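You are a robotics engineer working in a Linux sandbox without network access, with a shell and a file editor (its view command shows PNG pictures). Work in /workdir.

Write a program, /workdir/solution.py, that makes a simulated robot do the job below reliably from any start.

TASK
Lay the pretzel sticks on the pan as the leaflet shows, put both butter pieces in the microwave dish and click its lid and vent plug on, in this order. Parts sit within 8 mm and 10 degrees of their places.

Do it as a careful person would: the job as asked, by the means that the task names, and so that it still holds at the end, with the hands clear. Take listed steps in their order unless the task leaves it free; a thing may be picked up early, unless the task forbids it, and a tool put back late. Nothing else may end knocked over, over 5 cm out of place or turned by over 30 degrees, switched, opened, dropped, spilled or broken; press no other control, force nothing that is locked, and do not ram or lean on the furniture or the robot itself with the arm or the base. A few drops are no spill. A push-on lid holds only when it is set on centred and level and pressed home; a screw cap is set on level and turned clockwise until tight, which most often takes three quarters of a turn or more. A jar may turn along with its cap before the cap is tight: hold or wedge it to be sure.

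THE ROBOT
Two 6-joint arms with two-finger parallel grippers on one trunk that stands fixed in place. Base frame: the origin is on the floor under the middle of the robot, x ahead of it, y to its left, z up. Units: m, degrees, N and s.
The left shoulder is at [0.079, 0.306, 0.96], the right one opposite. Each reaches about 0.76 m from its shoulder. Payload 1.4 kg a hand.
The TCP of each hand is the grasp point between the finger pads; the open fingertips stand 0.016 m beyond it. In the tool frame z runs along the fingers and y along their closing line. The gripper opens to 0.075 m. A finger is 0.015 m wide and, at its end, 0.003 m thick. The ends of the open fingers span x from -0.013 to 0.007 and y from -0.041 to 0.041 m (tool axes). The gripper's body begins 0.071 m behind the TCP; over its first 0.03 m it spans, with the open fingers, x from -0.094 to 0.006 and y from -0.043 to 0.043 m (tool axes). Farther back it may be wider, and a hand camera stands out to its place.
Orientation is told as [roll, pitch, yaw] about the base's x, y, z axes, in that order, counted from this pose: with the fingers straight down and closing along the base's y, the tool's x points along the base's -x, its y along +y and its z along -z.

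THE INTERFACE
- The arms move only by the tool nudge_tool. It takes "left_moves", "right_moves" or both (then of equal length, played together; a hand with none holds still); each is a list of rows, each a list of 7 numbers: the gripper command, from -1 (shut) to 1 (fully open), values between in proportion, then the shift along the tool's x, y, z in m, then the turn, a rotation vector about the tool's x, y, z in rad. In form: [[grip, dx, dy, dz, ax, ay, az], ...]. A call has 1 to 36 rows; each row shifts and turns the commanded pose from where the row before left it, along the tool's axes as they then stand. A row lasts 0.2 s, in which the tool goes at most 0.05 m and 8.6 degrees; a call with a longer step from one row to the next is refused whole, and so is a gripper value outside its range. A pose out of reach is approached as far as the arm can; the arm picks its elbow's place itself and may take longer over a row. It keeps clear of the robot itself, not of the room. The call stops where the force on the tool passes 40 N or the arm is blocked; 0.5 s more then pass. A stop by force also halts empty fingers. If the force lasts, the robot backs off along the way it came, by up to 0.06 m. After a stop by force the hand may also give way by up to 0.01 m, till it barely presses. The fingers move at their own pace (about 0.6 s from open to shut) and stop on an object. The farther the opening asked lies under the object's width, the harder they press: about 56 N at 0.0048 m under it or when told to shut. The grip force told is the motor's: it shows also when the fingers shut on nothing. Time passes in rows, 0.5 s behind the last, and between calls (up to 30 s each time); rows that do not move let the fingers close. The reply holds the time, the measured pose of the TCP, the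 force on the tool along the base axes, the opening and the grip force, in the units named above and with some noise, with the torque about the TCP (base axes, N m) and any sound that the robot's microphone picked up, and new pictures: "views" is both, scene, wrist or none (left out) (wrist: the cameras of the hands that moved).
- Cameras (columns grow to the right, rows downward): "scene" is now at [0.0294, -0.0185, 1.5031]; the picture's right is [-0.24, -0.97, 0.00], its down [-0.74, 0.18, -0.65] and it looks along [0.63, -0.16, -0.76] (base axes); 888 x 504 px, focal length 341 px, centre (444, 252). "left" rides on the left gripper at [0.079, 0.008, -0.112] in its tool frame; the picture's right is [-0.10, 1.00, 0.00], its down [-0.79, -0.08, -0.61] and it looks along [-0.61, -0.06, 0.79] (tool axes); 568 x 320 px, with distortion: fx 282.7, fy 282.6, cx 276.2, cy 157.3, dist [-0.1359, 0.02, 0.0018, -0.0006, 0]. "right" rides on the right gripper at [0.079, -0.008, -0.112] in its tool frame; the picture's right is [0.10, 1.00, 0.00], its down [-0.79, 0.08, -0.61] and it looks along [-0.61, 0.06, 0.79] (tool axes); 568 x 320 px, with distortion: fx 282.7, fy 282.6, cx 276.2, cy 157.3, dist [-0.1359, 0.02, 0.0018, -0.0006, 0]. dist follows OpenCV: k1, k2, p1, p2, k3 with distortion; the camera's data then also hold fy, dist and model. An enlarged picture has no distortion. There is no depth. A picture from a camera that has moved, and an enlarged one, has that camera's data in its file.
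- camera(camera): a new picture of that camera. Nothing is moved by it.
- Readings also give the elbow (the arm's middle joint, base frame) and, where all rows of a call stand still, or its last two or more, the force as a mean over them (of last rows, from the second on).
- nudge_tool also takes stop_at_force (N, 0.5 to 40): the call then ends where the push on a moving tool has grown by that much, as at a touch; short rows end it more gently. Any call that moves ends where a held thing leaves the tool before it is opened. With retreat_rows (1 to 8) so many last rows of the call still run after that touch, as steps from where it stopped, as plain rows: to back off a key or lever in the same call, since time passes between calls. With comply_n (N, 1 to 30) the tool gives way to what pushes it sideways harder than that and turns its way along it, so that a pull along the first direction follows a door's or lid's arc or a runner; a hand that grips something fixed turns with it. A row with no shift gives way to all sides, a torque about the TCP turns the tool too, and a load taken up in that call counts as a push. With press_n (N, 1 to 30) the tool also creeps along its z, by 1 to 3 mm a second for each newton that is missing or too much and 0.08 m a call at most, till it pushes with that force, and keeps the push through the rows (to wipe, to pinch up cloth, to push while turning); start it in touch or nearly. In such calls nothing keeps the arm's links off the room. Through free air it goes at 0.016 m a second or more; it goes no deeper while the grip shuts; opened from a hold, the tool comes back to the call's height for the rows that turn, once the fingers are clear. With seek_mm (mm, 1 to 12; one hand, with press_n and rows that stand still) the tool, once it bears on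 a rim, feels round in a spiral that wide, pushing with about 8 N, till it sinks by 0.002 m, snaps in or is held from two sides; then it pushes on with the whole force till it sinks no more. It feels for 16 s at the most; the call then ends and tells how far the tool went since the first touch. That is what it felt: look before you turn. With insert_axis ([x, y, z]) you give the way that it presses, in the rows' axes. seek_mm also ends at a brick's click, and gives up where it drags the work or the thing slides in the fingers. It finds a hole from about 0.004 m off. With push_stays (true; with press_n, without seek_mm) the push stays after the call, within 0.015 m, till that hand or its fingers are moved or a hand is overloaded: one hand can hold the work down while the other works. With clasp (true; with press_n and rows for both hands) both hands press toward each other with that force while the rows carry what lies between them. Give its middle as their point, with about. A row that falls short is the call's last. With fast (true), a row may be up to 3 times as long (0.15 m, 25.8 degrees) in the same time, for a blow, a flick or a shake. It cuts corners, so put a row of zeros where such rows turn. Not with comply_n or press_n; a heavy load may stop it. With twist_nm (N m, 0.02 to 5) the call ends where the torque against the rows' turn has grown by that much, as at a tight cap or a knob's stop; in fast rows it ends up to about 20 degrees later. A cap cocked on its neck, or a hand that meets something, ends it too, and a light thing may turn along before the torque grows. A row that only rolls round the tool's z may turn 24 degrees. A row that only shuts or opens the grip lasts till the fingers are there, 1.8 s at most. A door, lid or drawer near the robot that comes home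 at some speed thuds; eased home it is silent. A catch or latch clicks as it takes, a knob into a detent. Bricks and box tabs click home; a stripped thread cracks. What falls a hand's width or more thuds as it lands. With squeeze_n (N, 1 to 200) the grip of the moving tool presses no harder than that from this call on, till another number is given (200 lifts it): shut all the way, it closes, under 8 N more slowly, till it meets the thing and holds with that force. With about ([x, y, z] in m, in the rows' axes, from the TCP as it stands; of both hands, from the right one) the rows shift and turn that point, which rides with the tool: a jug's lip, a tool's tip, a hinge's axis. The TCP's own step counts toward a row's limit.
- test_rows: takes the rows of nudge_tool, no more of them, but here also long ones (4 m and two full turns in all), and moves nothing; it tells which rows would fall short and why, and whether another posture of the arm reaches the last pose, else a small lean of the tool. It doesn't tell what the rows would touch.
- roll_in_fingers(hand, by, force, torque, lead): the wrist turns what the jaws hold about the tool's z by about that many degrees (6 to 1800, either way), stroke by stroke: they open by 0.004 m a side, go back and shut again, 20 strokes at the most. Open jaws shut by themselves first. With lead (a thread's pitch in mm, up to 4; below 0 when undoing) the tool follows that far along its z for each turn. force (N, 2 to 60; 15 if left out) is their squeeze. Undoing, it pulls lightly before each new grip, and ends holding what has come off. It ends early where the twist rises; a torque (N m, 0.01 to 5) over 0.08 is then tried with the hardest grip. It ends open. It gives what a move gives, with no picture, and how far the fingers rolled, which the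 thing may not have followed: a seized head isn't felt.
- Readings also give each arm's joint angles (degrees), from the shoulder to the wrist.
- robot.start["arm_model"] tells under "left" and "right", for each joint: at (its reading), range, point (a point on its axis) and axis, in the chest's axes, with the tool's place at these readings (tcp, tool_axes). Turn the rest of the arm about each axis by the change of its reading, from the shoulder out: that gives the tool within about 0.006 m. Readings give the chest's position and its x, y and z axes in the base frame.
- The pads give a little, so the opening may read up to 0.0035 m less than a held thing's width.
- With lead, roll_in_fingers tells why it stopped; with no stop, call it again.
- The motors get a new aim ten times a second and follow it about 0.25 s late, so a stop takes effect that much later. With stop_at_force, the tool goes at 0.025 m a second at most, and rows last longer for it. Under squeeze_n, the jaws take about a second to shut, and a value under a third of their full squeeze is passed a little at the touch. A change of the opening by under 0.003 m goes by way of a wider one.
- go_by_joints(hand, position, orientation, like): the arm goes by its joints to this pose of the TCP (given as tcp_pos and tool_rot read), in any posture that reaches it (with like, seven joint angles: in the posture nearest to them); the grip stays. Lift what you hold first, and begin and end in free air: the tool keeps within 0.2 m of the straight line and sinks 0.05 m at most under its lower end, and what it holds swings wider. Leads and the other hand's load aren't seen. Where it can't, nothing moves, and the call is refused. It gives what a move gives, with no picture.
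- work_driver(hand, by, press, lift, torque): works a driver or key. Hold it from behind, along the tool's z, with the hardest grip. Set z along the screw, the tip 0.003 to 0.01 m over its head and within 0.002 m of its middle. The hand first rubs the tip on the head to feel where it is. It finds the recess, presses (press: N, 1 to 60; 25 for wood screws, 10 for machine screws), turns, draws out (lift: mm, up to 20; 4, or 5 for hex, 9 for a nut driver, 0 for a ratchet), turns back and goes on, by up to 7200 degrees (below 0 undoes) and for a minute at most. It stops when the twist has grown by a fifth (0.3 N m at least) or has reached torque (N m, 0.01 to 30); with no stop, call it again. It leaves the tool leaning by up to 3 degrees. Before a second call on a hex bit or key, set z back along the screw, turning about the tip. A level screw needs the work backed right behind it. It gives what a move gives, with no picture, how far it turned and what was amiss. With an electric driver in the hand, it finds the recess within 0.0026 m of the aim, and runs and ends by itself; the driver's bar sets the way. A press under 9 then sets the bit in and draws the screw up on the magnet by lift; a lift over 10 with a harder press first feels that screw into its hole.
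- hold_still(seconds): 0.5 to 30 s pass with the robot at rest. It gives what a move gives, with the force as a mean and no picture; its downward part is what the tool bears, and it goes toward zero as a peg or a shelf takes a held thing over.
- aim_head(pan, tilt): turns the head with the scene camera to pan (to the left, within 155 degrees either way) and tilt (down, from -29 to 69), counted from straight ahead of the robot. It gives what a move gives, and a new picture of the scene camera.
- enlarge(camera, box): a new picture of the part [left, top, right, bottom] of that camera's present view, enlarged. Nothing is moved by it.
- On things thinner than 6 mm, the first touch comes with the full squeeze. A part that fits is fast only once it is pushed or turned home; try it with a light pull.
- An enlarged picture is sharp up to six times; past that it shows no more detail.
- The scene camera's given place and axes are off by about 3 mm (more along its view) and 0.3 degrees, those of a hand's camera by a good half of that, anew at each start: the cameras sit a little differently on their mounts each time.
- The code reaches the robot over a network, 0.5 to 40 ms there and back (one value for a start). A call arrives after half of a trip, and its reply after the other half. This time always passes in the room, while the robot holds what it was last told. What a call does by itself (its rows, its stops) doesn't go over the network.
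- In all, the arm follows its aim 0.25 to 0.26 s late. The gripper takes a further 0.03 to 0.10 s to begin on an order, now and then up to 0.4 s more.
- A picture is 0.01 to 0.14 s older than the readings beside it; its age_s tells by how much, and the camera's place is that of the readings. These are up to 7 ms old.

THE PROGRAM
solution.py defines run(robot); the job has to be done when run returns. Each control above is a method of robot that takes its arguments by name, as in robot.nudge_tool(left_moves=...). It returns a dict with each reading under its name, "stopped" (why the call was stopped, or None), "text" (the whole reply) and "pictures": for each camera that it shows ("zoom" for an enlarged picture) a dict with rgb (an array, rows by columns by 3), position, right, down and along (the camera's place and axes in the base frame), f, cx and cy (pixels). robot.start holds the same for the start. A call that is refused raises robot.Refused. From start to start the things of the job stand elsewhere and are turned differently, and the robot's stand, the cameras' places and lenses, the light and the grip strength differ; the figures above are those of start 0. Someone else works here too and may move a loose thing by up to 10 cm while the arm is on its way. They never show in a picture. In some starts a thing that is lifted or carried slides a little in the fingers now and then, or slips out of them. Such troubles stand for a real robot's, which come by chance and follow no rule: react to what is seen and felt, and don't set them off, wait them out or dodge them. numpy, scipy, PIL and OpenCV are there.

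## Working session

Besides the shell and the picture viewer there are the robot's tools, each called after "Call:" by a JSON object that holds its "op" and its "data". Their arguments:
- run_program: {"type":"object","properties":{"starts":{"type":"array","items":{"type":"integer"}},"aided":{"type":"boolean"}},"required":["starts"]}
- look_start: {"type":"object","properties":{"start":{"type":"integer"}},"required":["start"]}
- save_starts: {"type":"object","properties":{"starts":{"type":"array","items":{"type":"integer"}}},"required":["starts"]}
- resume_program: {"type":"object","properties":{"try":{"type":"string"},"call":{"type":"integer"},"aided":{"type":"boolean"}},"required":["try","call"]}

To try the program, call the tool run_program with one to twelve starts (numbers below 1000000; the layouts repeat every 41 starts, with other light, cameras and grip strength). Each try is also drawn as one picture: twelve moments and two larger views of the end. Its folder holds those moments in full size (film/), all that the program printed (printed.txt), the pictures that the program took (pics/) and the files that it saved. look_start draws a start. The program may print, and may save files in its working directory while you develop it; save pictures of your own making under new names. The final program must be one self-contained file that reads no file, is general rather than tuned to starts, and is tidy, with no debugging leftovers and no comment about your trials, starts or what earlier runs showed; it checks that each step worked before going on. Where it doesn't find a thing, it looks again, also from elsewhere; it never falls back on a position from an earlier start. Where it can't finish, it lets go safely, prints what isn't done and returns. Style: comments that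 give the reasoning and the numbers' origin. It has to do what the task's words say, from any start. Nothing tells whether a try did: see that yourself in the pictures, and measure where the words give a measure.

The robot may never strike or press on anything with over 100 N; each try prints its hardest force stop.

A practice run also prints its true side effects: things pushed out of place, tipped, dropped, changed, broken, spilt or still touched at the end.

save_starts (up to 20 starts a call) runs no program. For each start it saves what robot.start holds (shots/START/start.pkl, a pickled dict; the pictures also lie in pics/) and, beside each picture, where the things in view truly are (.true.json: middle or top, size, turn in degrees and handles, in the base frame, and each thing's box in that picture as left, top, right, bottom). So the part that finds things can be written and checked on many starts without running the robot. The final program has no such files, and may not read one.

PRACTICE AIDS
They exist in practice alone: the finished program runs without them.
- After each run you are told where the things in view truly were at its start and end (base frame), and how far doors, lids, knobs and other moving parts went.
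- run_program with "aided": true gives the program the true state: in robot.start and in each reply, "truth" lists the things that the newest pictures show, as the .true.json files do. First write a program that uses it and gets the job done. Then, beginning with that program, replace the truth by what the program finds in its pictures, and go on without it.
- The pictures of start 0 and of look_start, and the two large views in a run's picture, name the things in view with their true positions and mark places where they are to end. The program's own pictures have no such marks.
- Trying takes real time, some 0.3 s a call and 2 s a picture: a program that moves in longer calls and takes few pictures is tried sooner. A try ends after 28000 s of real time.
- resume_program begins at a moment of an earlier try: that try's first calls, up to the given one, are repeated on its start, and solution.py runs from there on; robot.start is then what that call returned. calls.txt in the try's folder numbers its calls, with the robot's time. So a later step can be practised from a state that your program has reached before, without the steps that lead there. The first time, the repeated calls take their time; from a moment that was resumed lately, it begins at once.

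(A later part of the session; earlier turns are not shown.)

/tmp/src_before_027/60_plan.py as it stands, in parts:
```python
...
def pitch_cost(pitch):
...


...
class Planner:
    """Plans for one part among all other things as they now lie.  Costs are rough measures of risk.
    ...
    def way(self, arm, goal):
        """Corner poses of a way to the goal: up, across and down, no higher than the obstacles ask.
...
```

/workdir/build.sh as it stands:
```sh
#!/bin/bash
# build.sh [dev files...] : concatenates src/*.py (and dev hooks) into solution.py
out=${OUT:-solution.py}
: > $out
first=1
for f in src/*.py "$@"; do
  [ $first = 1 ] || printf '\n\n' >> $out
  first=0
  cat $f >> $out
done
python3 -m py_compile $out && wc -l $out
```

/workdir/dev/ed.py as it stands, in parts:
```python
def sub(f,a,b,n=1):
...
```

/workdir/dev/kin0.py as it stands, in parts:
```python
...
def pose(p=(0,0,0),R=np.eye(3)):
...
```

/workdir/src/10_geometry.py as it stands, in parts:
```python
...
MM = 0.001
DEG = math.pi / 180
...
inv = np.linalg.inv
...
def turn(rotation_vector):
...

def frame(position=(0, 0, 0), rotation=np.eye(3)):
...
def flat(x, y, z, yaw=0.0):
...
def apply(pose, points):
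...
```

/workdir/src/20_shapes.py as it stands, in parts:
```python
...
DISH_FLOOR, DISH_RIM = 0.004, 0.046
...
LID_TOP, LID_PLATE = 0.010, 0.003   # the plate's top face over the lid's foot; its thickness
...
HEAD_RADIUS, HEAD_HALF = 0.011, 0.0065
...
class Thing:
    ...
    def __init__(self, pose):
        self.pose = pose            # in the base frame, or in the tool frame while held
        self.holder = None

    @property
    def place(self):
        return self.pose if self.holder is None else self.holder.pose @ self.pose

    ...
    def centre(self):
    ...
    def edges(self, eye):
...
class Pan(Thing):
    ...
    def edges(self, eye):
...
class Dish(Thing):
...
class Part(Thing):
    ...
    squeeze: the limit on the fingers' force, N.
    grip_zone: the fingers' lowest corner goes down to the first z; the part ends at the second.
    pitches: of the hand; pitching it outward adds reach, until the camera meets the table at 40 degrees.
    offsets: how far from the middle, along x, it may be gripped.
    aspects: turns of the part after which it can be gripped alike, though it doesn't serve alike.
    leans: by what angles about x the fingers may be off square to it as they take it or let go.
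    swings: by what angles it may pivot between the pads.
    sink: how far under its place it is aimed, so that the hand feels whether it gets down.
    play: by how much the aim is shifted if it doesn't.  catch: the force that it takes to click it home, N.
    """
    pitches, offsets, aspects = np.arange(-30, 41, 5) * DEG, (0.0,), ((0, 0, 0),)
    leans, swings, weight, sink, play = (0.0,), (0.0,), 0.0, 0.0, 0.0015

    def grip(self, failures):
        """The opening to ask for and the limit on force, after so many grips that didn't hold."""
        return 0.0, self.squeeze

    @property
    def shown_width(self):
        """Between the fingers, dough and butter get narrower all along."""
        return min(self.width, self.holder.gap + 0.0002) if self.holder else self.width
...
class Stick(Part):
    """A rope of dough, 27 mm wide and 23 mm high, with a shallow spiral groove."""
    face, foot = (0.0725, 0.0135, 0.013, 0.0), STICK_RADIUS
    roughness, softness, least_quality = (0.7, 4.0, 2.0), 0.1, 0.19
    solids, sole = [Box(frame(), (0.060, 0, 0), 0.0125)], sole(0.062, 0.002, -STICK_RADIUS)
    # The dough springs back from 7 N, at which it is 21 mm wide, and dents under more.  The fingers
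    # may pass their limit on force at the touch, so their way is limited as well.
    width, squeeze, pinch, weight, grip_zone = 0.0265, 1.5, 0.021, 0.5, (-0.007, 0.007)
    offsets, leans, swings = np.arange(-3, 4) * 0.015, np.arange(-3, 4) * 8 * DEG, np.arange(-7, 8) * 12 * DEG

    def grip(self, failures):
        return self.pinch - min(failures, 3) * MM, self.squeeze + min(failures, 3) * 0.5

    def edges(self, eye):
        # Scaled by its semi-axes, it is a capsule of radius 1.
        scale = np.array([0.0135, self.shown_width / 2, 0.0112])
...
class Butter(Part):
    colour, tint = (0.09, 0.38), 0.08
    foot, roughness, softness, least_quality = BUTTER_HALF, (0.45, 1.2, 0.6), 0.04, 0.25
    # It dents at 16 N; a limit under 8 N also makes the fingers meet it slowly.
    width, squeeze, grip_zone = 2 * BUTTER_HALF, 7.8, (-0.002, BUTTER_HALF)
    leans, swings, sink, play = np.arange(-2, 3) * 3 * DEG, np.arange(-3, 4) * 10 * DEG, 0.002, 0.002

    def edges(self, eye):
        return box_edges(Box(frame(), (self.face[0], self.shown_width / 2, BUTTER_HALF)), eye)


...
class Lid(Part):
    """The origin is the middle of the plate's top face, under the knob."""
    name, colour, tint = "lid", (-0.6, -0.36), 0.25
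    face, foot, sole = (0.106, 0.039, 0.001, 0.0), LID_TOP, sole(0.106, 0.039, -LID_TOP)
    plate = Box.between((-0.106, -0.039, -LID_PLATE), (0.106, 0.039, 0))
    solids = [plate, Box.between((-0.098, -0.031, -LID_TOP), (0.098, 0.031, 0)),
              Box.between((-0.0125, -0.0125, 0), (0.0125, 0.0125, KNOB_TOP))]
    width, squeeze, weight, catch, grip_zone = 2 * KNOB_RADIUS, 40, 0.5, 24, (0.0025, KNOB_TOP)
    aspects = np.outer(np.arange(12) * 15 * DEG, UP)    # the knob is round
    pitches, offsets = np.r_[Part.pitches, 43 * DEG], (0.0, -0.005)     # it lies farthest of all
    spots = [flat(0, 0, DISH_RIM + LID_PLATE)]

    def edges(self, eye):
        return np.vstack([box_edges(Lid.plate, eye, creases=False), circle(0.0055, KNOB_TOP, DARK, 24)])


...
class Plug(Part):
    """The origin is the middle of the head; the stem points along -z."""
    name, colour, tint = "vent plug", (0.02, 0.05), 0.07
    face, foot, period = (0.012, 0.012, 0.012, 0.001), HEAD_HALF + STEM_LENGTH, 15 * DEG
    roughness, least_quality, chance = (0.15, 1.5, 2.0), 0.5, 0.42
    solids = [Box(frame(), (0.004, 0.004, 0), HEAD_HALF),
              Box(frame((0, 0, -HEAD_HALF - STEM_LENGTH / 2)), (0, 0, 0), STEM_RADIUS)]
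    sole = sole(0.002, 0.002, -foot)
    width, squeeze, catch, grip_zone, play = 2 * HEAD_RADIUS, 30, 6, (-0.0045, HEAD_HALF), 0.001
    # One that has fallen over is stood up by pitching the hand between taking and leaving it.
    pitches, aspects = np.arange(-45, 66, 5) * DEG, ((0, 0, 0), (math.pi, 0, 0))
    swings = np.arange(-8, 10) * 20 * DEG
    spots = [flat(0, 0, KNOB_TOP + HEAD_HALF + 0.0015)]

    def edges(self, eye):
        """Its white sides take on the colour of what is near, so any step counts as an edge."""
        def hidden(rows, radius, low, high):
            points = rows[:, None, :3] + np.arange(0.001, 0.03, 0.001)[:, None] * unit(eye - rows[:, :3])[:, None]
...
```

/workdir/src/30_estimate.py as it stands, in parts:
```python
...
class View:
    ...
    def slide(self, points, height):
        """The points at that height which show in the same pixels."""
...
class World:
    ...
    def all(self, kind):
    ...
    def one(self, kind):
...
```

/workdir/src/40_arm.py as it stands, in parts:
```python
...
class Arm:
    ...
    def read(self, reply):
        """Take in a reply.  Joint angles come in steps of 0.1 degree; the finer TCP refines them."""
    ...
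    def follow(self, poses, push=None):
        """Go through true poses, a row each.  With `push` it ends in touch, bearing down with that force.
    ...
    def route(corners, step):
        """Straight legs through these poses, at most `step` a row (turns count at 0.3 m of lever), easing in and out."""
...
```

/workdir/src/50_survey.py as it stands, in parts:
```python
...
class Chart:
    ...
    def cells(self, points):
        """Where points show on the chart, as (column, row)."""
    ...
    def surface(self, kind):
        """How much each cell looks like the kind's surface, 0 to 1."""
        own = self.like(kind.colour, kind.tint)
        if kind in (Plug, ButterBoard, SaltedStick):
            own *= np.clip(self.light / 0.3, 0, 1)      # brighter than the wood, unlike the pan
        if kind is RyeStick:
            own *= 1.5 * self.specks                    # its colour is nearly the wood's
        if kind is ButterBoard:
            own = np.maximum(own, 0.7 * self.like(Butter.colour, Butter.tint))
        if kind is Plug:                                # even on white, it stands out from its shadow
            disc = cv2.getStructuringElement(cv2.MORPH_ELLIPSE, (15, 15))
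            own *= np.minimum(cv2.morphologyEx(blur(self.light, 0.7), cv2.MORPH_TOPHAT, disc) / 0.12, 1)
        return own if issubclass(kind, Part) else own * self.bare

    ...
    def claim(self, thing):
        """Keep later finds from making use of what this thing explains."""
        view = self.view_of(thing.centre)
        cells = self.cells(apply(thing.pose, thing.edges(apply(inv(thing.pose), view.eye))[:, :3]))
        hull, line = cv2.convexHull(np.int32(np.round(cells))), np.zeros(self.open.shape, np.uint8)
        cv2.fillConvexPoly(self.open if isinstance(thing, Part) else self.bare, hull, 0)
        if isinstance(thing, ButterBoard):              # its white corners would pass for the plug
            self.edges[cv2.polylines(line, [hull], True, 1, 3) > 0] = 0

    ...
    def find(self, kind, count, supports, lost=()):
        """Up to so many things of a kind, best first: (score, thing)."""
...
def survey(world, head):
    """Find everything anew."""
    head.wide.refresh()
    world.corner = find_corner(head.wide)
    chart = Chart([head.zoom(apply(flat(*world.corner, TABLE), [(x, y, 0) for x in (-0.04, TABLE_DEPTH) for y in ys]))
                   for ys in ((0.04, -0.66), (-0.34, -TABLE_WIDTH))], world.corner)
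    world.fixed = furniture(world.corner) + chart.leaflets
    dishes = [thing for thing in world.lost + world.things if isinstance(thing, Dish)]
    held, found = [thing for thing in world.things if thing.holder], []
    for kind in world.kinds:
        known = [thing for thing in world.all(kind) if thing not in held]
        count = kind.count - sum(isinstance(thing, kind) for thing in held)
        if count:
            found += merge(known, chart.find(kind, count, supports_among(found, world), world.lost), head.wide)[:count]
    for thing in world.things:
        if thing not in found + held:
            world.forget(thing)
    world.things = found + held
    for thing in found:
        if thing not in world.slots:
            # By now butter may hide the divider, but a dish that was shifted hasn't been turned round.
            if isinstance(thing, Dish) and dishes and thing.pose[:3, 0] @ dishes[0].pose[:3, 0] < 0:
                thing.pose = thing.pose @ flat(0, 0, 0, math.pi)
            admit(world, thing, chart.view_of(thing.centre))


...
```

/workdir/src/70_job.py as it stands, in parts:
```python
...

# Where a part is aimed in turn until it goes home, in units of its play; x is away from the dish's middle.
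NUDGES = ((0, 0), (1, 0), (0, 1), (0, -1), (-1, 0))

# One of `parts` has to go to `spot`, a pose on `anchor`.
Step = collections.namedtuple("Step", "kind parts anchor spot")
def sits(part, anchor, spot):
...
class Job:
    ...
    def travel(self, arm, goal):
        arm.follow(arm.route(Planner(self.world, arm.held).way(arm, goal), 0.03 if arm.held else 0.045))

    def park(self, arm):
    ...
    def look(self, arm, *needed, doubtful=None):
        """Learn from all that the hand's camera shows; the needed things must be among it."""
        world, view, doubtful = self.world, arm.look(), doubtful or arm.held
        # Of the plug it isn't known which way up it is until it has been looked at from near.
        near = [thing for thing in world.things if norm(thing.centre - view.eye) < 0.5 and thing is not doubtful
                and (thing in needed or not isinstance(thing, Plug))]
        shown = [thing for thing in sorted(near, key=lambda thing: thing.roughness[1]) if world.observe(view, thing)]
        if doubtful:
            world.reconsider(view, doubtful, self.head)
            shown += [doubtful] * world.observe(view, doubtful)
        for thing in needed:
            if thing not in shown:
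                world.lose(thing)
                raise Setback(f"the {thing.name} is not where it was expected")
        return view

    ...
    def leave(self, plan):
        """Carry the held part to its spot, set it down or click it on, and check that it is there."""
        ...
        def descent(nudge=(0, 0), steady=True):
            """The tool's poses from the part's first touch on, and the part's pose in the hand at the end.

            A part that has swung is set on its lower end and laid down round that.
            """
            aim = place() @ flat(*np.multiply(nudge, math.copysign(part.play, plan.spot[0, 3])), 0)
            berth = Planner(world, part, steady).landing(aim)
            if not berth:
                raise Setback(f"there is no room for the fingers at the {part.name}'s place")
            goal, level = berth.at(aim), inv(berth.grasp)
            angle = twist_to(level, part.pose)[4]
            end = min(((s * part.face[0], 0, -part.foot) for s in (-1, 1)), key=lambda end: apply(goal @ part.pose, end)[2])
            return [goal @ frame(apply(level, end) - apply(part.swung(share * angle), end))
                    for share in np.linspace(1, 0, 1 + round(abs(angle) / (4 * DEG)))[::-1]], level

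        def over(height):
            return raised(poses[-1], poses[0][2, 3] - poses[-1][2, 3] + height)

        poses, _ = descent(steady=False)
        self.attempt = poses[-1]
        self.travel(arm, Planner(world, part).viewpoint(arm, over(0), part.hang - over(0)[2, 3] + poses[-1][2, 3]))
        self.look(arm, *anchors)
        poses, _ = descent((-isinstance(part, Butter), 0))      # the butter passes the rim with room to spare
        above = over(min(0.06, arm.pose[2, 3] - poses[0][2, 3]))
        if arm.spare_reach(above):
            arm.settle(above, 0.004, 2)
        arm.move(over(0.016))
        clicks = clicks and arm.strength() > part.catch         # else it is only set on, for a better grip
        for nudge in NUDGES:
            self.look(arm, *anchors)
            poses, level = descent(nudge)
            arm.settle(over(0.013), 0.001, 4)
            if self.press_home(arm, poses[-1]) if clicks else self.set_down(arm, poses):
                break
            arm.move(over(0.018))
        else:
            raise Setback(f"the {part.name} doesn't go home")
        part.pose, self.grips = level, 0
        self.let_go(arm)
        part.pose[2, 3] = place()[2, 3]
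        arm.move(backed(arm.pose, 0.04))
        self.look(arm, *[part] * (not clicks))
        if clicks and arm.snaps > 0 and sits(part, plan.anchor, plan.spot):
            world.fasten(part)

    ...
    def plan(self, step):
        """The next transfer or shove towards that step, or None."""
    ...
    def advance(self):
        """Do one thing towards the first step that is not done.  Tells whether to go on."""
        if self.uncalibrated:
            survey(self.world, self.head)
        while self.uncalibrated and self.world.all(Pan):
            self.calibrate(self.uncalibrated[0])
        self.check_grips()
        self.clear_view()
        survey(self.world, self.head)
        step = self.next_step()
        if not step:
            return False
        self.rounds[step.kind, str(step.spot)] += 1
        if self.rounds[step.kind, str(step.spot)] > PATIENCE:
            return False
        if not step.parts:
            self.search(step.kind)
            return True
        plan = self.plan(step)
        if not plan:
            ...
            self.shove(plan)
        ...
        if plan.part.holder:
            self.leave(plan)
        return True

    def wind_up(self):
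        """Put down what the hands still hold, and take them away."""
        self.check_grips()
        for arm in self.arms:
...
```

```bash
cd /workdir; cat src/60_plan.py; cat dev/hooks.py dev/ed.py dev/lg.sh
```

```text
# ---------------------------------------------------------------------------------------------
# Planning: which arm, which grip, which way
# ---------------------------------------------------------------------------------------------

class Berth(collections.namedtuple("Berth", "cost turn grasp lift opening")):
    """How the hand meets a part's place: turned by one of the part's symmetries and a lean, at
    `grasp` in the part's frame, raised by `lift`, with the fingers opened to `opening`."""

    def at(self, place):
        return raised(place @ self.turn @ self.grasp, self.lift)


# A part's way to `spot`, a pose on the thing `anchor` (None: in the base frame).
Plan = collections.namedtuple("Plan", "cost part arm grasp anchor spot")
# A push with both fingertips, which start at `grasp` in the part's frame and go by `shift`.
Shove = collections.namedtuple("Shove", "cost part arm grasp opening shift")
HOVER = 0.026   # this far over a grip, the fingertips clear every part's top
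RISKY = 18      # above this cost, as for a far reach with a grip off the middle, other ways are weighed


# The robot's platform and the posts under its arms, as far as test_rows keeps a hand from them.
BODY = [Box.between((-0.2, -0.5, 0), (0.174, 0.5, 0.86))] + [
    Box.between((0, y - 0.065, 0), (0.135, y + 0.065, 1.03)) for y in (-0.3, 0.3)]


def finger_outline(levels):
    """(z, x of the slanted edge, thickness) of a finger at these z."""
    return np.c_[levels, *(np.interp(levels, FINGER[::-1, 0], FINGER[::-1, k]) for k in (1, 2))]


@functools.lru_cache(maxsize=None)
def hand_balls(gap_mm, side):
    """Balls (x, y, z, radius) that cover the gripper and its camera, in the tool frame."""
    half = gap_mm * MM / 2
    levels = np.array([16, 13, 10, 6, 2, -3, -8, -13, -18, -24, -30, -38, -46, -54]) * MM
    balls = [(x, s * (half + y), z, 0) for z, slant, thickness in finger_outline(levels) for s in (-1, 1)
             for y in ((thickness, 0) if z > 0 else (thickness,)) for x in np.linspace(slant, FINGER_BACK + MM, 4)]
    body = Box.between((-0.088, -0.045, -0.068), (0.003, 0.045, -0.13))
    balls += [(*point, 0.01) for point in body.grid(0.031)]
    return np.array(balls + [(x, 0.008 * side, -0.115, 0.017) for x in (0.03, 0.055, 0.079)])


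def part_balls(part):
    """Balls that cover a part, in its own frame."""
    return np.array([(*point, solid.radius) for solid in part.solids for point in solid.grid(0.012)])


def moved_balls(pose, balls):
    return np.c_[apply(pose, balls[:, :3]), balls[:, 3]]


def pad_reach(pitch, depth):
    """For a pitched hand: how far the TCP is over the lowest corner, and how far ahead of it the
    points of a pad are that lie within `depth` of that corner's height."""
    pad = [(x, 0, z) for z, slant, _ in finger_outline(np.arange(16, -20, -1) * MM) for x in np.arange(FINGER_BACK, slant, -MM)]
    ahead, _, heights = apply(tool_pose((0, 0, 0), pitch), pad).T
    return -heights.min(), ahead[heights < heights.min() + depth]


def pitch_cost(pitch):
    return ((pitch - 15 * DEG) / (20 * DEG)) ** 2       # at 15 degrees the hand's weight takes up the wrist's play


@functools.lru_cache(maxsize=None)
def grasps(kind):
    """The ways to grip a kind of part, best first: (cost, tool pose in its frame)."""
    (low, high), options = kind.grip_zone, []
    for pitch, offset, aspect in itertools.product(kind.pitches, kind.offsets, kind.aspects):
        rise, ahead = pad_reach(pitch, high - low)
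        grasp = frame(rotation=turn(aspect)) @ tool_pose((offset - ahead.mean(), 0, low + rise), pitch)
        # Gripped off its middle, a part may swing; the lid had better tip about its long axis than its short one.
        swing = np.interp(abs(offset), (0, 0.005, 0.015, 0.03, 0.045), (0, 3, 4, 7, 12)) + abs(math.cos(aspect[2])) * (kind is Lid)
        options.append((pitch_cost(pitch) + swing, grasp))
    return sorted(options, key=lambda option: option[0])


def backed(pose, distance):
    """The pose from which the fingers come down along their own plane."""
    way = unit(UP - pose[2, 1] * pose[:3, 1])
    return frame(pose[:3, 3] + distance * way, pose[:3, :3])


def cheapest(options):
    return min((option for option in options if option), key=lambda option: option[0], default=None)


class Planner:
    """Plans for one part among all other things as they now lie.  Costs are rough measures of risk.

    With `steady`, the hand is already down among the things and must not swing round any more.
    """

    def __init__(self, world, part=None, steady=False):
        self.world, self.part, self.steady, self.known = world, part, steady, {}
        boxes = world.fixed + [box for thing in world.things if thing is not part for box in thing.boxes()]
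        self.poses, self.halves, self.radii = (np.float32([getattr(box, field) for box in boxes])
                                               for field in ("pose", "half", "radius"))

    def gaps(self, balls):
        """The least distance of each obstacle from these balls."""
        balls = np.float32(balls)
        beyond = np.abs((balls[:, :3] - self.poses[:, None, :3, 3]) @ self.poses[:, :3, :3]) - self.halves[:, None]
        x, y, z = np.moveaxis(beyond, -1, 0)
        distance = np.sqrt(np.maximum(x, 0) ** 2 + np.maximum(y, 0) ** 2 + np.maximum(z, 0) ** 2)
        return (distance + np.minimum(np.maximum(np.maximum(x, y), z), 0) - balls[:, 3]).min(1) - self.radii

    def hand_gaps(self, arm, pose, gap, load=None):
        """The same for an arm at this pose, and for what it holds; None if it can't get there."""
        joints = arm.solve(pose)
        if joints is None:
            return None
        balls = hand_balls(round(gap / MM), arm.side)
        (_, _, elbow, upper, lower, _), axes, reading = arm.chain(joints, arm.seat)
        if reading[0, 3] < 0.35 and any(np.any(box.distance(apply(reading, balls[:, :3])) < balls[:, 3]) for box in BODY):
            return None
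        if load:
            balls = np.vstack([balls, moved_balls(load.pose, part_balls(load))])
        # The fifth joint's motor stands out in front of the wrist; it is what would meet the shelf.
        wrist = np.c_[[lower + 0.07 * arm.side * axes[4], lower, upper, 0.7 * upper + 0.3 * elbow], (0.037, 0.05, 0.05, 0.06)]
        return self.gaps(np.vstack([moved_balls(pose, balls), moved_balls(pose @ inv(reading), wrist)]))

    def clearance(self, arm, pose):
        """The least distance of the arm and its load from anything; minus infinity if it can't get there."""
        gaps = self.hand_gaps(arm, pose, max(arm.gap, arm.opening), arm.held)
        return -math.inf if gaps is None else float(gaps.min())

    def strain(self, arm, pose):
        """The cost of working at this pose: near the end of the arm's reach, or where it went wrong before."""
        spare = arm.spare_reach(pose)
        spare = spare and min(spare, arm.spare_reach(raised(pose, 0.04)))
        if spare < 0.0008:
            return math.inf
        return 4 * math.exp(-spare / 0.008) + sum(4 * math.exp(-norm(twist_to(pose, mishap) / spread(15, 12)) ** 2)
                                                  for mishap in self.world.mishaps)

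    def turns(self, arm, place, grasp):
        """The symmetries and leans in which the arm reaches the part at that place: (cost, turn)."""
        options, leans = [], self.part.leans
        lean_cost = {lean: 0.8 * (number - len(leans) // 2) ** 2 for number, lean in enumerate(leans)}
        for spin, lean in itertools.product(np.arange(0, 2 * math.pi - 0.01, self.part.period), leans):
            turned = frame(rotation=turn((0, 0, spin)) @ turn((lean, 0, 0)))
            pose = place @ turned @ grasp
            swing = norm(twist_to(pose, arm.pose)[3:]) if self.steady else 0
            if pose[2, 2] < -0.4 and swing < 25 * DEG:
                options.append((lean_cost[lean] + swing / (5 * DEG) + self.strain(arm, pose), turned))
        return sorted(options, key=lambda option: option[0])

    def berth(self, arm, place, grasp, taking):
        """The best way to take the part from that place or to let go of it there, or None."""
        key = (arm, place.tobytes(), grasp.tobytes(), taking)
            # A wide opening forgives a wrong estimate; a lift makes the grip shallower or the fall deeper.
            rooms = ((0.018, 0), (0.012, 0.5), (0.007, 1.8)) if taking else ((0.005, 0),)
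            lifts = np.arange(0, 0.78 * np.ptp(self.part.grip_zone) if taking else 0.011, 0.0015)
            self.known[key], limit = None, math.inf
            for (cost, turned), lift, (room, price) in itertools.product(self.turns(arm, place, grasp), lifts, rooms):
                cost += price + ((lift / 0.0022) ** 2 if taking else lift / 0.001)
                berth = Berth(cost, turned, grasp, lift, self.part.width + room)
                gaps = self.hand_gaps(arm, berth.at(place), berth.opening) if cost < limit else None
                if gaps is not None and gaps.min() > 0:
                    cost += (5 if taking else 1) * np.exp(-gaps / 0.002).sum()
                    above = self.hand_gaps(arm, backed(berth.at(place), HOVER), berth.opening) if cost < limit else None
                    cost += math.inf if above is None else 10 * math.exp(-above.min() / 0.004)
                    if cost < limit:
                        self.known[key], limit = berth._replace(cost=cost), cost

    def landing(self, place):
        """The best berth for the held part.  If it is held lightly, the ground may pivot it between the pads."""
        part, best = self.part, None
        for angle in sorted(part.swings, key=abs) if part.squeeze < 10 else [0]:
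            grasp = inv(part.swung(angle))
            cost = pitch_cost(tool_angles(grasp)[0]) + 0.4 * math.sqrt(abs(angle) / DEG)
            berth = (not best or cost < best.cost) and self.berth(part.holder, place, grasp, False)
            best = cheapest([best, berth and berth._replace(cost=berth.cost + cost)])
        return best

    def direct(self, arms, start, anchor, spot, limit=math.inf):
        """The best plan that takes the part from `start` to the spot in one grip, or None."""
        goal, best = spot if anchor is None else anchor.place @ spot, None
        for (cost, grasp), arm in itertools.product(grasps(type(self.part)), arms):
            for place, taking in ((start, True), (goal, False)):
                berth = self.berth(arm, place, grasp, taking) if cost < limit else None
                cost += berth.cost if berth else math.inf
            if cost < limit:
                best, limit = Plan(cost, self.part, arm, grasp, anchor, spot), cost
        return best

    def ease(self, arms, place, taking, limit=math.inf):
        """The least cost of taking the part from that place or leaving it there, or `limit` if that is less."""
        for (cost, grasp), arm in itertools.product(grasps(type(self.part)), arms):
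            berth = cost < limit and self.berth(arm, place, grasp, taking)
            limit = min(limit, cost + berth.cost) if berth else limit
        return limit

    def free_spots(self, near):
        """Poses on the table or the dough board with room round the part, those nearest `near` first."""
        kind, balls, spots = type(self.part), part_balls(self.part), []
        boards = [box for board in self.world.all(DoughBoard) for box in board.boxes()]
        table = self.world.fixed[0]
        for x, y, yaw in itertools.product(np.arange(0.035, 0.3, 0.015), np.arange(-0.95, -0.05, 0.025), np.arange(4) * 45 * DEG):
            spot = flat(*(self.world.corner + (x, y)), TABLE, yaw)
            ends = apply(spot, [(-kind.face[0], 0, 0), (kind.face[0], 0, 0)])
            ground = ground_under(ends, boards)
            if np.ptp(ground) == 0 and np.all(table.distance(ends + (-0.01, 0.01, 0)) < MM):
                spot = raised(spot, ground[0] - TABLE + kind.foot)
                around = self.gaps(moved_balls(spot, balls))[self.poses[:, 2, 3] + self.halves[:, 2] + self.radii > ground[0] + MM]
                if around.min() > 0.012:
                    spots.append((near(spot[:3, 3]) - min(around.min(), 0.03), spot))
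        spots = [spot for _, spot in sorted(spots, key=lambda entry: entry[0])]
        if kind is Plug and tilt_of(self.part.place) > 45 * DEG:    # on the table, the hand can't pitch enough to stand it up
            return [raised(spot, -0.004) @ frame(rotation=turn((0, tilt * DEG, 0))) for spot in spots for tilt in (-100, 100)]
        return spots

    def relay(self, arms, anchor, spot):
        """The first leg of a way in two grips, by a free spot where the other arm or grip takes over."""
        givers = [arm for arm in arms if self.ease([arm], self.part.place, True) < math.inf]
        takers = [arm for arm in arms if self.ease([arm], anchor.place @ spot, False) < math.inf]
        if not givers or not takers:
            return None

        def stretch(point):
            return max(0.42, *(min(norm(point[:2] - arm.seat[:2, 3]) for arm in some) for some in (givers, takers))
                       ) + 0.05 * norm(point - self.part.centre)

        best, tried = None, []
        for stop in self.free_spots(stretch):
            if any(norm(twist_to(stop, other)) < 0.04 for other in tried):
                continue
            tried.append(stop)
            limit = best.cost if best else math.inf
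            first = self.direct(givers, self.part.place, None, stop, limit)
            second = first and self.direct(takers, stop, anchor, spot, limit - first.cost)
            if second:
                best = first._replace(cost=first.cost + second.cost)
            if len(tried) >= (10 if best else 40):
                break
        return best

    def aside(self, arms, away_from):
        """A plan that only puts the part on a free spot, near by but not near that point; or None."""
        part = self.part
        for stop in self.free_spots(lambda point: norm(point - part.centre) - 2 * min(norm(point - away_from), 0.25)):
            if not part.holder:
                plan = self.direct(arms, part.place, None, stop, RISKY)
            else:
                berth = self.landing(stop)
                plan = berth and berth.cost < RISKY and Plan(berth.cost, part, part.holder, berth.grasp, None, stop)
            if plan:
                return plan
        return None

    def pushes(self, arms, heading, distance):
        """The ways to push the part by that distance along its x (heading 0, 2) or y (1, 3)."""
        part, (ahead, across) = self.part, np.roll(self.part.face[:2], heading)
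        level = flat(*part.centre, yaw_of(part.place) + heading * math.pi / 2)
        shift, opening = distance * level[:3, 0], 0.7 * across
        for arm, pitch, way in itertools.product(arms, np.arange(-20, 41, 10) * DEG, (1, -1)):
            for lift in np.arange(0.004, 2 * part.foot - 0.005, 0.003):
                rise, reach = pad_reach(pitch, 2 * part.foot - lift)
                start = level @ tool_pose((-ahead - 0.005 - (way * reach).max(), 0, rise + lift - part.foot), pitch, math.pi * (way < 0))
                poses = [frame(share * shift) @ start for share in np.linspace(0, 1, 2 + int(distance / 0.02))]
                cost = pitch_cost(pitch) + (lift / 0.007) ** 2 + self.strain(arm, start) + self.strain(arm, poses[-1])
                if cost == math.inf:
                    break
                gaps = [self.hand_gaps(arm, pose, opening) for pose in poses]
                if all(gap is not None for gap in gaps) and np.min(gaps) > 0.0005:
                    cost += 5 * np.exp(-np.min(gaps, 0) / 0.002).sum()
                    yield Shove(cost, part, arm, inv(part.place) @ start, opening, shift * (1 + 0.005 / distance))

    def shove(self, arms):
        """A push that makes a hemmed-in part so much easier to take that it is worth while, or None."""
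        part, table = self.part, self.world.fixed[0]
        supports = supports_among([thing for thing in self.world.things if thing is not part], self.world)
        balls = part_balls(part)
        touching = np.minimum(self.gaps(moved_balls(part.place, balls)), 0)
        best, limit = None, self.ease(arms, part.place, True)
        for heading in range(4):
            for distance in np.arange(0.015, 0.13, 0.015):
                x, y, _ = apply(flat(*part.centre, yaw_of(part.place) + heading * math.pi / 2), (distance, 0, 0))
                result = frame((x, y, part.centre[2]), part.place[:3, :3])
                if table.distance((x - 0.03, y + 0.04, TABLE)) > MM or np.any(self.gaps(moved_balls(result, balls)) < touching - 0.003):
                    break
                if not isinstance(part, Plug):
                    result = resting(type(part), x, y, yaw_of(result), supports)
                cost = 3 + 20 * distance
                worth = min(limit - cost - 1, 0.7 * RISKY)
                ease = self.ease(arms, result, True, worth)
                push, cost = ease < worth and cheapest(self.pushes(arms, heading, distance)), cost + ease
                if push and cost + push.cost < limit:
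                    limit = cost + push.cost
                    best = push._replace(cost=limit)
        return best

    def viewpoint(self, arm, goal, least=0.0):
        """A pose clear of everything, over the goal and drawn back so that the camera sees all of the part."""
        back, least = unit(goal[:3, 0] * (1, 1, 0)), max(0.045, least)
        inward = unit((arm.seat[:3, 3] - goal[:3, 3]) * (1, 1, 0))
        shifts = [share * back for share in ((0, 0.015) if arm.held else (0.04, 0.02, 0))] + [0.04 * inward]
        heights = least + np.array([0, 0.015, 0.03, HOVER - 0.045])     # the last is for under the shelf
        poses, hover = [frame(height * UP + shift) @ goal for height in heights for shift in shifts], raised(goal, HOVER)
        pose = max(poses, key=lambda pose: min(self.clearance(arm, pose), self.clearance(arm, between(pose, hover, 0.5)) + 0.006, 0.014))
        if self.clearance(arm, pose) < 0:
            raise Setback(f"the {arm.name} arm can't get over its goal")
        return pose

    def way(self, arm, goal):
        """Corner poses of a way to the goal: up, across and down, no higher than the obstacles ask.

        Across, it goes straight, or bends to keep within a range of distances from the shoulder.
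        """
        def within(pose, near, far):
            offset = (pose[:3, 3] - arm.seat[:3, 3]) * (1, 1, 0)
            return frame(unit(offset) * np.clip(norm(offset), near, far) - offset) @ pose

        start, best, limit = arm.pose, None, math.inf
        # A part is carried so high that it would clear the sticks on the board even if it swung.
        floor = 0.04 + arm.held.foot + arm.held.hang if arm.held else 0
        for height, (near, far), slant in itertools.product(np.unique(np.maximum((0, 0.075, 0.1, 0.14, 0.2), floor)),
                                                            ((0, 1), (0.28, 1), (0.28, 0.52), (0.28, 0.42)), (0, 0.7, 4)):
            rises = [max(0, TABLE + height - pose[2, 3]) for pose in (start, goal)]
            first, last = (within(raised(pose, rise), 0, norm(pose[:2, 3] - arm.seat[:2, 3]) - min(slant * rise, 0.12))
                           for pose, rise in zip((start, goal), rises))
            corners = [start, first, *(within(between(first, last, share), near, far) for share in (0.2, 0.5, 0.8)), last, goal]
            cost = 2.5 * math.sqrt(slant) + 10 * sum(norm(b[:3, 3] - a[:3, 3]) for a, b in zip(corners, corners[1:]))
            for pose in arm.route(corners, 0.02):
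                if cost < limit:
                    cost += 5 * math.exp(-max(self.clearance(arm, pose), -0.015) / 0.006)
            if cost < limit:
                best, limit = corners, cost
        return best
# ---- dev hooks ----
import pickle, time, traceback
np.set_printoptions(precision=1, suppress=True, linewidth=220)
LOG = open('log.txt', 'w'); REC = []; VIEWS = []; T0 = time.time()
def note(*a): print(*a, file=LOG, flush=True)
def mmdeg(t): return np.round(t / spread(1, 1), 1)
def ps(p): return '(%.3f %.3f %.3f y%.0f t%.0f)' % (*p[:3, 3], yaw_of(p) / DEG, tilt_of(p) / DEG)
def ts(p): return '(%.3f %.3f %.3f p%.0f y%.0f r%.0f)' % (*p[:3, 3], *tool_angles(p) / DEG)
class Spy:
    def __init__(s, r): s.r = r; s.start = r.start; s.Refused = r.Refused; s.n = 0
    def __getattr__(s, name):
        def call(**k):
            rep = getattr(s.r, name)(**k); s.n += 1
            REC.append((s.n, name, k, {a: b for a, b in rep.items() if a != 'pictures'}))
            extra = [l for l in rep['text'].split('\n') if l and not l.startswith(('stops so', 'clock', 'left', 'right', 'chest', 'head'))]
            if name == 'nudge_tool' and (extra or rep['stopped']): note('   !!', s.n, rep['stopped'], extra)
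            return rep
        return call
def overlay(view, things, scale):
    im = cv2.resize(np.clip(view.rgb, 0, 255).astype(np.uint8)[:, :, ::-1], None, fx=scale, fy=scale, interpolation=cv2.INTER_CUBIC)
    view.refresh()
    for t in things:
        e = t.edges(apply(inv(t.place), view.eye))
        for u, v in (view.project(apply(t.place, e[:, :3])) + .5) * scale - .5:
            if abs(u) < 5000 and abs(v) < 5000: cv2.circle(im, (int(round(u)), int(round(v))), 1 if scale > 1 else 0, (0, 0, 255) if t in getattr(view, 'ok', things) else (255, 255, 0), -1)
    return im
def wrap(cls, name):
    def deco(f):
        old = getattr(cls, name)
        setattr(cls, name, lambda *a, **k: f(old, *a, **k))
    return deco
LAST = {}
@wrap(Fit, '__init__')
def _(old, s, *a, **k): old(s, *a, **k); LAST['fit'] = s
@wrap(World, 'loosen')
def _(old, s, *a, **k): old(s, *a, **k); LAST['loose'] = '~'
@wrap(World, 'observe')
def _(old, s, view, thing, *a, **k):
    LAST['loose'] = ''; ok = old(s, view, thing, *a, **k); f = LAST['fit']
    view.ok = getattr(view, 'ok', []) + [thing] * bool(ok)
    if f.seen >= 20:
        LAST.setdefault('obs', []).append('%s%s%s %d/%.2f/%.2f/%.1f' % ('' if ok else 'x', LAST['loose'], ''.join(c for c in type(thing).__name__ if c.isupper()) if sum(c.isupper() for c in type(thing).__name__) > 1 else type(thing).__name__, f.seen, f.quality, f.weakest, norm(f.twist[:3]) * 1e3))
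    return ok
@wrap(Job, 'look')
def _(old, s, arm, *need, **k):
    LAST['obs'] = []; p0 = arm.pose.copy(); LAST['views'] = []
    try: return old(s, arm, *need, **k)
    finally:
        note('   look', s.robot.n, 'd', mmdeg(twist_to(arm.pose, p0)), '|', ', '.join(LAST['obs']), '| held %s' % mmdeg(twist_to(arm.held.pose, LAST.get('held0', arm.held.pose))) if arm.held else '')
        for n, v in LAST['views']:
            cv2.imwrite('v%03d.jpg' % n, overlay(v, s.world.things, 1.6 if v.rgb.shape[1] < 600 else 1.01), [cv2.IMWRITE_JPEG_QUALITY, 85])
            VIEWS.append(dict(n=n, arm=arm.name, eye=v.pose, tool=arm.pose, gap=arm.gap, cast=arm.cast, things=[(type(t).__name__, t.place, t.holder is not None) for t in s.world.things]))
for nm in ('look',):
    @wrap(Arm, nm)
    def _(old, s, *a, **k):
        v = old(s, *a, **k); LAST.setdefault('views', []).append((s.robot.n, v)); return v
@wrap(Arm, 'follow')
def _(old, s, poses, *a, **k):
    try: return old(s, poses, *a, **k)
    finally: note('  ', s.name[0], s.robot.n, 'n%d' % len(poses), ts(poses[-1]), 'miss', mmdeg(twist_to(s.pose, poses[-1])), 'F', s.force, 'gap %.1f' % (s.gap * 1e3), k or '')
@wrap(Arm, 'grip')
def _(old, s, *a, **k):
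    try: return old(s, *a, **k)
    finally: note('   grip', s.robot.n, a, k, 'gap %.1f' % (s.gap * 1e3), REC[-1][3].get(s.name + '_gripper_force'))
@wrap(Job, 'take')
def _(old, s, p):
    note('TAKE', s.robot.n, p.part.name, ps(p.part.place), p.arm.name, 'cost %.1f' % p.cost, 'grasp', ts(p.grasp), 'to', p.anchor and p.anchor.name, ps(p.spot), 't=%.0f' % (time.time() - T0))
    r = old(s, p); LAST['held0'] = p.part.pose.copy(); return r
@wrap(Job, 'shove')
def _(old, s, p):
    note('SHOVE', s.robot.n, p.part.name, ps(p.part.place), p.arm.name, 'cost %.1f' % p.cost, ts(p.part.place @ p.grasp), 'by', p.shift * 1e3); return old(s, p)
@wrap(Job, 'leave')
def _(old, s, p):
    note('LEAVE', s.robot.n, p.part.name, p.anchor and p.anchor.name, ps(p.spot), 'pivot %.0f' % (p.part.pivot * 1e3)); old(s, p)
    note('   left at', mmdeg(twist_to(p.part.place, p.anchor.place @ p.spot if p.anchor else p.spot))[:3])
@wrap(Planner, 'landing')
def _(old, s, *a, **k):
    b = old(s, *a, **k)
    if b and s.steady: note('   berth c%.1f lean %.0f lift %.1f swing %.0f' % (b.cost, tilt_of(b.turn) / DEG, b.lift * 1e3, twist_to(inv(b.grasp), s.part.pose)[4] / DEG))
    return b
@wrap(Job, 'calibrate')
def _(old, s, arm):
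    old(s, arm); e = arm.errors
    note('CAL', arm.name, 'off', e[OFFSET] / DEG, 'play', e[PLAY] / DEG * 10, 'sag', e[SAG] / DEG, 'base', mmdeg(e[BASE]), 'mount', mmdeg(e[MOUNT]), 'cast', arm.cast * 100, 'head', mmdeg(s.head.error))
@wrap(Setback, '__init__')
def _(old, s, *a): old(s, *a); note('SETBACK', *a)
@wrap(Chart, '__init__')
def _(old, s, *a): old(s, *a); LAST['chart'] = s
@wrap(Chart, 'find')
def _(old, s, *a):
    r = old(s, *a)
    for score, t in r: t.score = [score]
    return r
@wrap(World, 'reconsider')
def _(old, s, view, part, *a):
    p = part.pose; old(s, view, part, *a)
    if part.pose is not p: note('SOUND', part.name, ps(p), '->', ps(part.pose))
_survey = survey
def survey(world, head):
    before = list(world.things); _survey(world, head)
    note('SURVEY', head.robot.n, len(world.things), '; '.join('%s %s s%.2f' % (t.name, ps(t.pose), getattr(t, 'score', [0])[0]) for t in world.things if t not in before))
    cv2.imwrite('s%03d.jpg' % head.robot.n, np.hstack([overlay(v, world.things, 1) for v in LAST['chart'].views if v.__dict__.pop('ok', 1) is not None]))
def truth_report(robot):
    """aided only: true offsets of the parts from their places"""
    T = {}
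    for n, name, k, rep in REC[::-1]:
        if name == 'enlarge' and k['camera'] == 'scene' and 'truth' in rep:
            for t in rep['truth']: T[t['name'], tuple(t['centre'])] = t
        elif T: break
    T = list(T.values()); out = []
    P = lambda t: flat(*t['centre'], t['yaw'] * DEG)
    for anchor, names in (('fluted pan', ('pretzel',)), ('microwave dish', ('butter stick', 'lid', 'vent plug'))):
        for a in [t for t in T if t['name'] == anchor]:
            for t in T:
                if any(n in t['name'] for n in names):
                    L = inv(P(a)) @ P(t)
                    out.append('%s[%.0f %.0f %.0f y%.0f t%d]' % (t['name'][:2], *L[:3, 3] * 1e3, (yaw_of(L) / DEG + 45) % 90 - 45, t['tilt']))
    if out: note('TRUTH', *out)
def run(robot):
    robot = Spy(robot)
    try: Job(robot).do()
    except Exception: note(traceback.format_exc()); print('CRASH')
    truth_report(robot); note('END calls', robot.n, 't=%.0f' % (time.time() - T0), 'cpu %.0f' % time.process_time())
    pickle.dump((REC, VIEWS), open('rec.pkl', 'wb'))
def sub(f,a,b,n=1):
    import glob
    f=glob.glob(f'/workdir/src/{f}*.py')[0] if isinstance(f,int) else f
    s=open(f).read(); assert s.count(a)>=1,(f,a); assert n==0 or s.count(a)==1,('many',f,a)
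    open(f,'w').write(s.replace(a,b))
#!/bin/bash
# lg.sh run from to [width] : log lines between call numbers
python3 - "$@" <<'P'
import sys,re
run,a,b=sys.argv[1],int(sys.argv[2]),int(sys.argv[3]); w=int(sys.argv[4]) if len(sys.argv)>4 else 190; n=0
for l in open(f'/workdir/runs/{run}/log.txt'):
    m=re.match(r'\s*(?:[lr]|look|grip|TAKE|LEAVE|SHOVE|SURVEY|!!) (\d+)',l)
    if m: n=int(m.group(1))
    if a<=n<=b and not re.search(r"None \[.stops so far: \d+.\]",l):
        l=re.sub(r' +',' ',l.strip()).replace('[ ','[').replace(' ]',']'); l=re.sub(r'(?<![\d])0\.(?=\d)','.',l); print(l[:w])
P
```

```bash
cd /workdir; cp -r src dev/src_027; cat > /tmp/e1.py <<'E'
exec(open('/workdir/dev/ed.py').read())
# stowed butter
sub(20, '''    leans, swings, sink, play = np.arange(-2, 3) * 3 * DEG, np.arange(-3, 4) * 10 * DEG, 0.002, 0.002

''', '''    leans, swings, sink = np.arange(-2, 3) * 3 * DEG, np.arange(-3, 4) * 10 * DEG, 0.002

    @property
    def place(self):
        return self.carrier.pose @ self.spots[0] if self.carrier else super().place

    def shows_as(self, find, view):
        if not self.carrier:
            return super().shows_as(find, view)
        return np.all(np.abs(apply(inv(self.carrier.pose), view.slide(find.centre, self.centre[2]))[:2]) < Dish.face[:2])

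''')
sub(20, '''        self.holder = None

    @property
    def place(self):''', '''        self.holder = None
        self.carrier = None         # the dish, for butter that has been seen in its place there

    @property
    def place(self):''')
sub(20, '''    play: by how much the aim is shifted if it doesn't.  catch: the force that it takes to click it home, N.''',
 '''    nudges: by how many mm the aim is shifted, try by try, if it doesn't; x is away from the dish's middle.
    catch: the force that it takes to click it home, N.''')
sub(20, '''    leans, swings, weight, sink, play = (0.0,), (0.0,), 0.0, 0.0, 0.0015
''', '''    leans, swings, weight, sink = (0.0,), (0.0,), 0.0, 0.0
    nudges = ((0, 0), (2, 0), (0, 2), (0, -2), (-2, 0))
''')
sub(20, '''    spots = [flat(0, 0, DISH_RIM + LID_PLATE)]
''', '''    nudges = ((0, 0), (2.5, 0), (-2.5, 0), (0, 2), (0, -2))             # it hides the dish's ends from the camera
    spots = [flat(0, 0, DISH_RIM + LID_PLATE)]
''')
sub(20, '''    width, squeeze, catch, grip_zone, play = 2 * HEAD_RADIUS, 30, 6, (-0.0045, HEAD_HALF), 0.001
''', '''    width, squeeze, catch, grip_zone = 2 * HEAD_RADIUS, 30, 6, (-0.0045, HEAD_HALF)
    nudges = ((0, 0), (0, 1.8), (0, -1.8), (1.8, 0), (-1.8, 0), (0, 3.6), (0, -3.6))     # depth in the picture is least sure
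''')
sub(20, "roughness, least_quality, chance = (0.15, 1.5, 2.0), 0.5, 0.42", "roughness, least_quality, chance = (0.15, 8.0, 2.0), 0.5, 0.42")
sub(20, "width, squeeze, pinch, weight, grip_zone = 0.0265, 1.5, 0.021, 0.5, (-0.007, 0.007)", "width, squeeze, pinch, weight, grip_zone = 0.0265, 2.0, 0.020, 0.5, (-0.007, 0.007)")
sub(20, "return self.pinch - min(failures, 3) * MM, self.squeeze + min(failures, 3) * 0.5", "return self.pinch - min(failures, 2) * MM, self.squeeze + min(failures, 2) * 0.5")
sub(50, '''        if kind is ButterBoard:
            own = np.maximum''', '''        if kind in (ButterBoard, Dish):
            own = np.maximum''')
sub(50, '''        cells = self.cells(apply(thing.pose, thing.edges(apply(inv(thing.pose), view.eye))[:, :3]))''',
 '''        cells = self.cells(apply(thing.place, thing.edges(apply(inv(thing.place), view.eye))[:, :3]))''')
sub(50, '''world.lost), head.wide)[:count]
''', '''world.lost), head.wide)[:count]
        for butter in world.all(Butter):
            if butter.carrier and found and isinstance(found[-1], Dish):
                butter.carrier = found[-1]
''')
sub(70, '''# Where a part is aimed in turn until it goes home, in units of its play; x is away from the dish's middle.
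NUDGES = ((0, 0), (1, 0), (0, 1), (0, -1), (-1, 0))

''', '')
sub(70, "for nudge in NUDGES:", "for nudge in part.nudges:")
sub(70, "math.copysign(part.play, plan.spot[0, 3])", "math.copysign(MM, plan.spot[0, 3])")
sub(70, "descent((-isinstance(part, Butter), 0))      #", "descent((-2 * isinstance(part, Butter), 0))  #")
sub(70, '''        part.pose[2, 3] = place()[2, 3]
''', '''        lean = turn(np.cross(part.pose[:3, 2], place()[:3, 2]))     # once let go, it settles as its place lies
        part.pose = frame((*part.centre[:2], place()[2, 3]), lean @ part.pose[:3, :3])
''')
sub(70, '''and thing is not doubtful
                and (thing in needed or not isinstance(thing, Plug))]''', '''and thing is not doubtful
                and not thing.carrier and (thing in needed or not isinstance(thing, Plug))]''')
sub(70, '''            self.leave(plan)
        return True
''', '''            self.leave(plan)
        # Behind the dish's walls, butter is hard to measure; what the hand has just seen from above stands.
        if isinstance(plan.part, Butter) and plan.part in step.parts and sits(plan.part, step.anchor, step.spot):
            plan.part.carrier = step.anchor
        return True
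''')
sub(70, '''        arm.follow(arm.route(Planner(self.world, arm.held).way(arm, goal), 0.03 if arm.held else 0.045))
''', '''        """Up, across and down, each to its end, since at speed the arm would cut the corners."""
        corners, step = Planner(self.world, arm.held).way(arm, goal), 0.03 if arm.held else 0.045
        arm.follow(arm.route(corners[:2], step / 2) + arm.route(corners[1:-1], step) + arm.route(corners[-2:], step / 2))
''')
sub(60, '''        # Gripped off its middle, a part may swing; the lid had better tip about its long axis than its short one.
        swing = np.interp(abs(offset), (0, 0.005, 0.015, 0.03, 0.045), (0, 3, 4, 7, 12)) + abs(math.cos(aspect[2])) * (kind is Lid)
        options.append((pitch_cost(pitch) + swing, grasp))''', '''        # Gripped off its middle, a part may swing.  Held askew, the lid hides the dish's ends from the camera.
        swing = np.interp(abs(offset), (0, 0.005, 0.015, 0.03, 0.045), (0, 3, 4, 7, 12))
        options.append((pitch_cost(pitch) + swing + 5 * abs(math.cos(aspect[2])) * (kind is Lid), grasp))''')
E
python3 /tmp/e1.py && ./build.sh dev/hooks.py; cat dev/t2.py; cat dev/t3.py | head -40
```

```text
2322 solution.py
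"""offline check of the finder on recorded surveys: t2.py [-a] run..."""
exec(open('/workdir/dev/lib.py').read())
def surveys(run):
    if os.path.exists(f'{run}/survey.pkl'):
        log=pickle.load(open(f'{run}/survey.pkl','rb')); yield 0,lambda:log,[t for r in log[1:] for t in r['truth']]; return
    if not os.path.exists(f'{run}/rec.pkl'): return
    R,V=pickle.load(open(f'{run}/rec.pkl','rb'))
    shots=[r for r in R if r[1] in ('camera','enlarge','aim_head')]
    files=[f for f in sorted(glob.glob(f'{run}/pics/*.png'),key=lambda f:int(os.path.basename(f).split('_')[0])) if '/000_' not in f]
    if len(files)!=len(shots): return
    head=[f for f,r in zip(files,shots) if r[1]=='aim_head'][0]
    Z=[(f,r) for f,r in zip(files,shots) if r[1]=='enlarge' and r[2]['camera']=='scene']
    for a,b in zip(Z[::2],Z[1::2]):
        yield b[1][0],(lambda a=a,b=b:[None,{'pictures':{'scene':load(head)}}]+[{'pictures':{'zoom':load(x[0])}} for x in (a,b)]),a[1][3].get('truth',[])+b[1][3].get('truth',[])
def chart_of(log):
    w=World(); h=Head(FakeRobot(log),w); h.aim(0,58); w.corner=find_corner(h.wide)
    ch=Chart([h.zoom(np.zeros((1,3))+.5) for _ in range(2)],w.corner); w.fixed=furniture(w.corner)+ch.leaflets
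    return w,h,ch
def check(log,T,kinds=None):
    w,h,ch=chart_of(log); T=list({(t['name'],tuple(t['centre'])):t for t in T}.values()); found=[]; out=[]
    for kind in w.kinds:
        keep=ch.open.copy(),ch.bare.copy(),ch.edges.copy(); sup=supports_among(found,w)
        new=ch.find(kind,kind.count+1,sup); tr=[x for x in T if KINDS.get(x['name']) is kind]
        ch.open,ch.bare,ch.edges=keep
        good=[];bad=[]
        for i,(s,t) in enumerate(new):
            m=[x for x in tr if norm((x['centre']-t.centre)[:2])<.022]
            if m: tr.remove(m[0]); good.append(s)
            else: bad.append(s)
            if i<kind.count: found.append(t); ch.claim(t)
        if issubclass(kind,Part) or tr:
            lo=0 if tr else min(good,default=1); hi=max(bad,default=0)
            out.append((kind.__name__,lo,hi))
    return out,ch,found
if __name__=='__main__':
  every='-a' in sys.argv
  for run in [a for a in sys.argv[1:] if a!='-a']:
    for n,log,T in surveys(run):
        out,ch,found=check(log(),T)
        print(run[5:],n,' '.join('%s %.0f/%.0f%s'%(k[:2],lo*100,hi*100,'!!' if lo<1.5*hi or lo<CLEAR else '') for k,lo,hi in out),flush=True)
        if not every: break
exec(open('/workdir/dev/lib.py').read())
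def ts(p): return '(%.3f %.3f p%.0f y%.0f r%.0f)' % (*p[:2, 3], *tool_angles(p) / DEG)
def setup(s):
    st=pickle.load(open(f'shots/{s}/start.pkl','rb')); job=Job(FakeRobot([st])); w=job.world
    T=true_things(s)
    rest=[t for t in T if t['name']=='plug rest']
    if not rest: return None
    w.corner=np.array(rest[0]['centre'][:2])+(-.058,.643); w.fixed=furniture(w.corner)
    for t in sorted([t for t in T if t['name'] in KINDS],key=lambda t:issubclass(KINDS[t['name']],Part)):
        k=KINDS[t['name']]; c=t['centre']
        sup=[b for o in w.things if not isinstance(o,Part) for b in o.boxes()]+[w.fixed[1]]
        pose=resting(k,c[0],c[1],t['yaw']*DEG,sup) if issubclass(k,Part) else flat(c[0],c[1],TABLE,t['yaw']*DEG)
        if k is Plug and t['tilt']>20: pose=flat(c[0],c[1],TABLE+.0125,t['yaw']*DEG)@frame(rotation=turn((0,t['tilt']*DEG,0)))
        w.things.append(k(pose))
    return job
if __name__=='__main__':
  for s in map(int,sys.argv[1:]):
    job=setup(s); t0=time.time(); out=[]
    try:
      if not job: raise Setback('norest')
      for _ in range(24):
        step=job.next_step()
        if not step: break
        nm=step.kind.__name__[0]; p=step.parts and job.plan(step)
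        if not p:
            out.append(nm+':NONE%s'%[x.centre[:2].round(2) for x in step.parts])
            if not step.parts: job.world.things.append(step.kind(np.eye(4))); step.parts.append(job.world.things[-1])
            p=Plan(0,step.parts[0],job.arms[0],None,step.anchor,step.spot)
        elif type(p).__name__=='Shove':
            out.append('%s%s%.0f>shove%s'%(nm,p.arm.name[0],p.cost,(p.shift[:2]*1e3).round())); p.part.pose=frame(p.shift-.005*unit(p.shift))@p.part.pose; continue
        else: out.append('%s%s%.0f%s%s'%(nm,p.arm.name[0],p.cost,'*'*round(abs(apply(p.grasp,PAD)[0])/.015),'' if p.anchor else '>'))
        p.part.pose=p.anchor.place@p.spot if p.anchor else p.spot
        if clicks_on(p.part,p.anchor): job.world.fasten(p.part)
    except Setback as e: out.append(str(e))
    print(s,*out,'%.0fs'%(time.time()-t0),flush=True)
```

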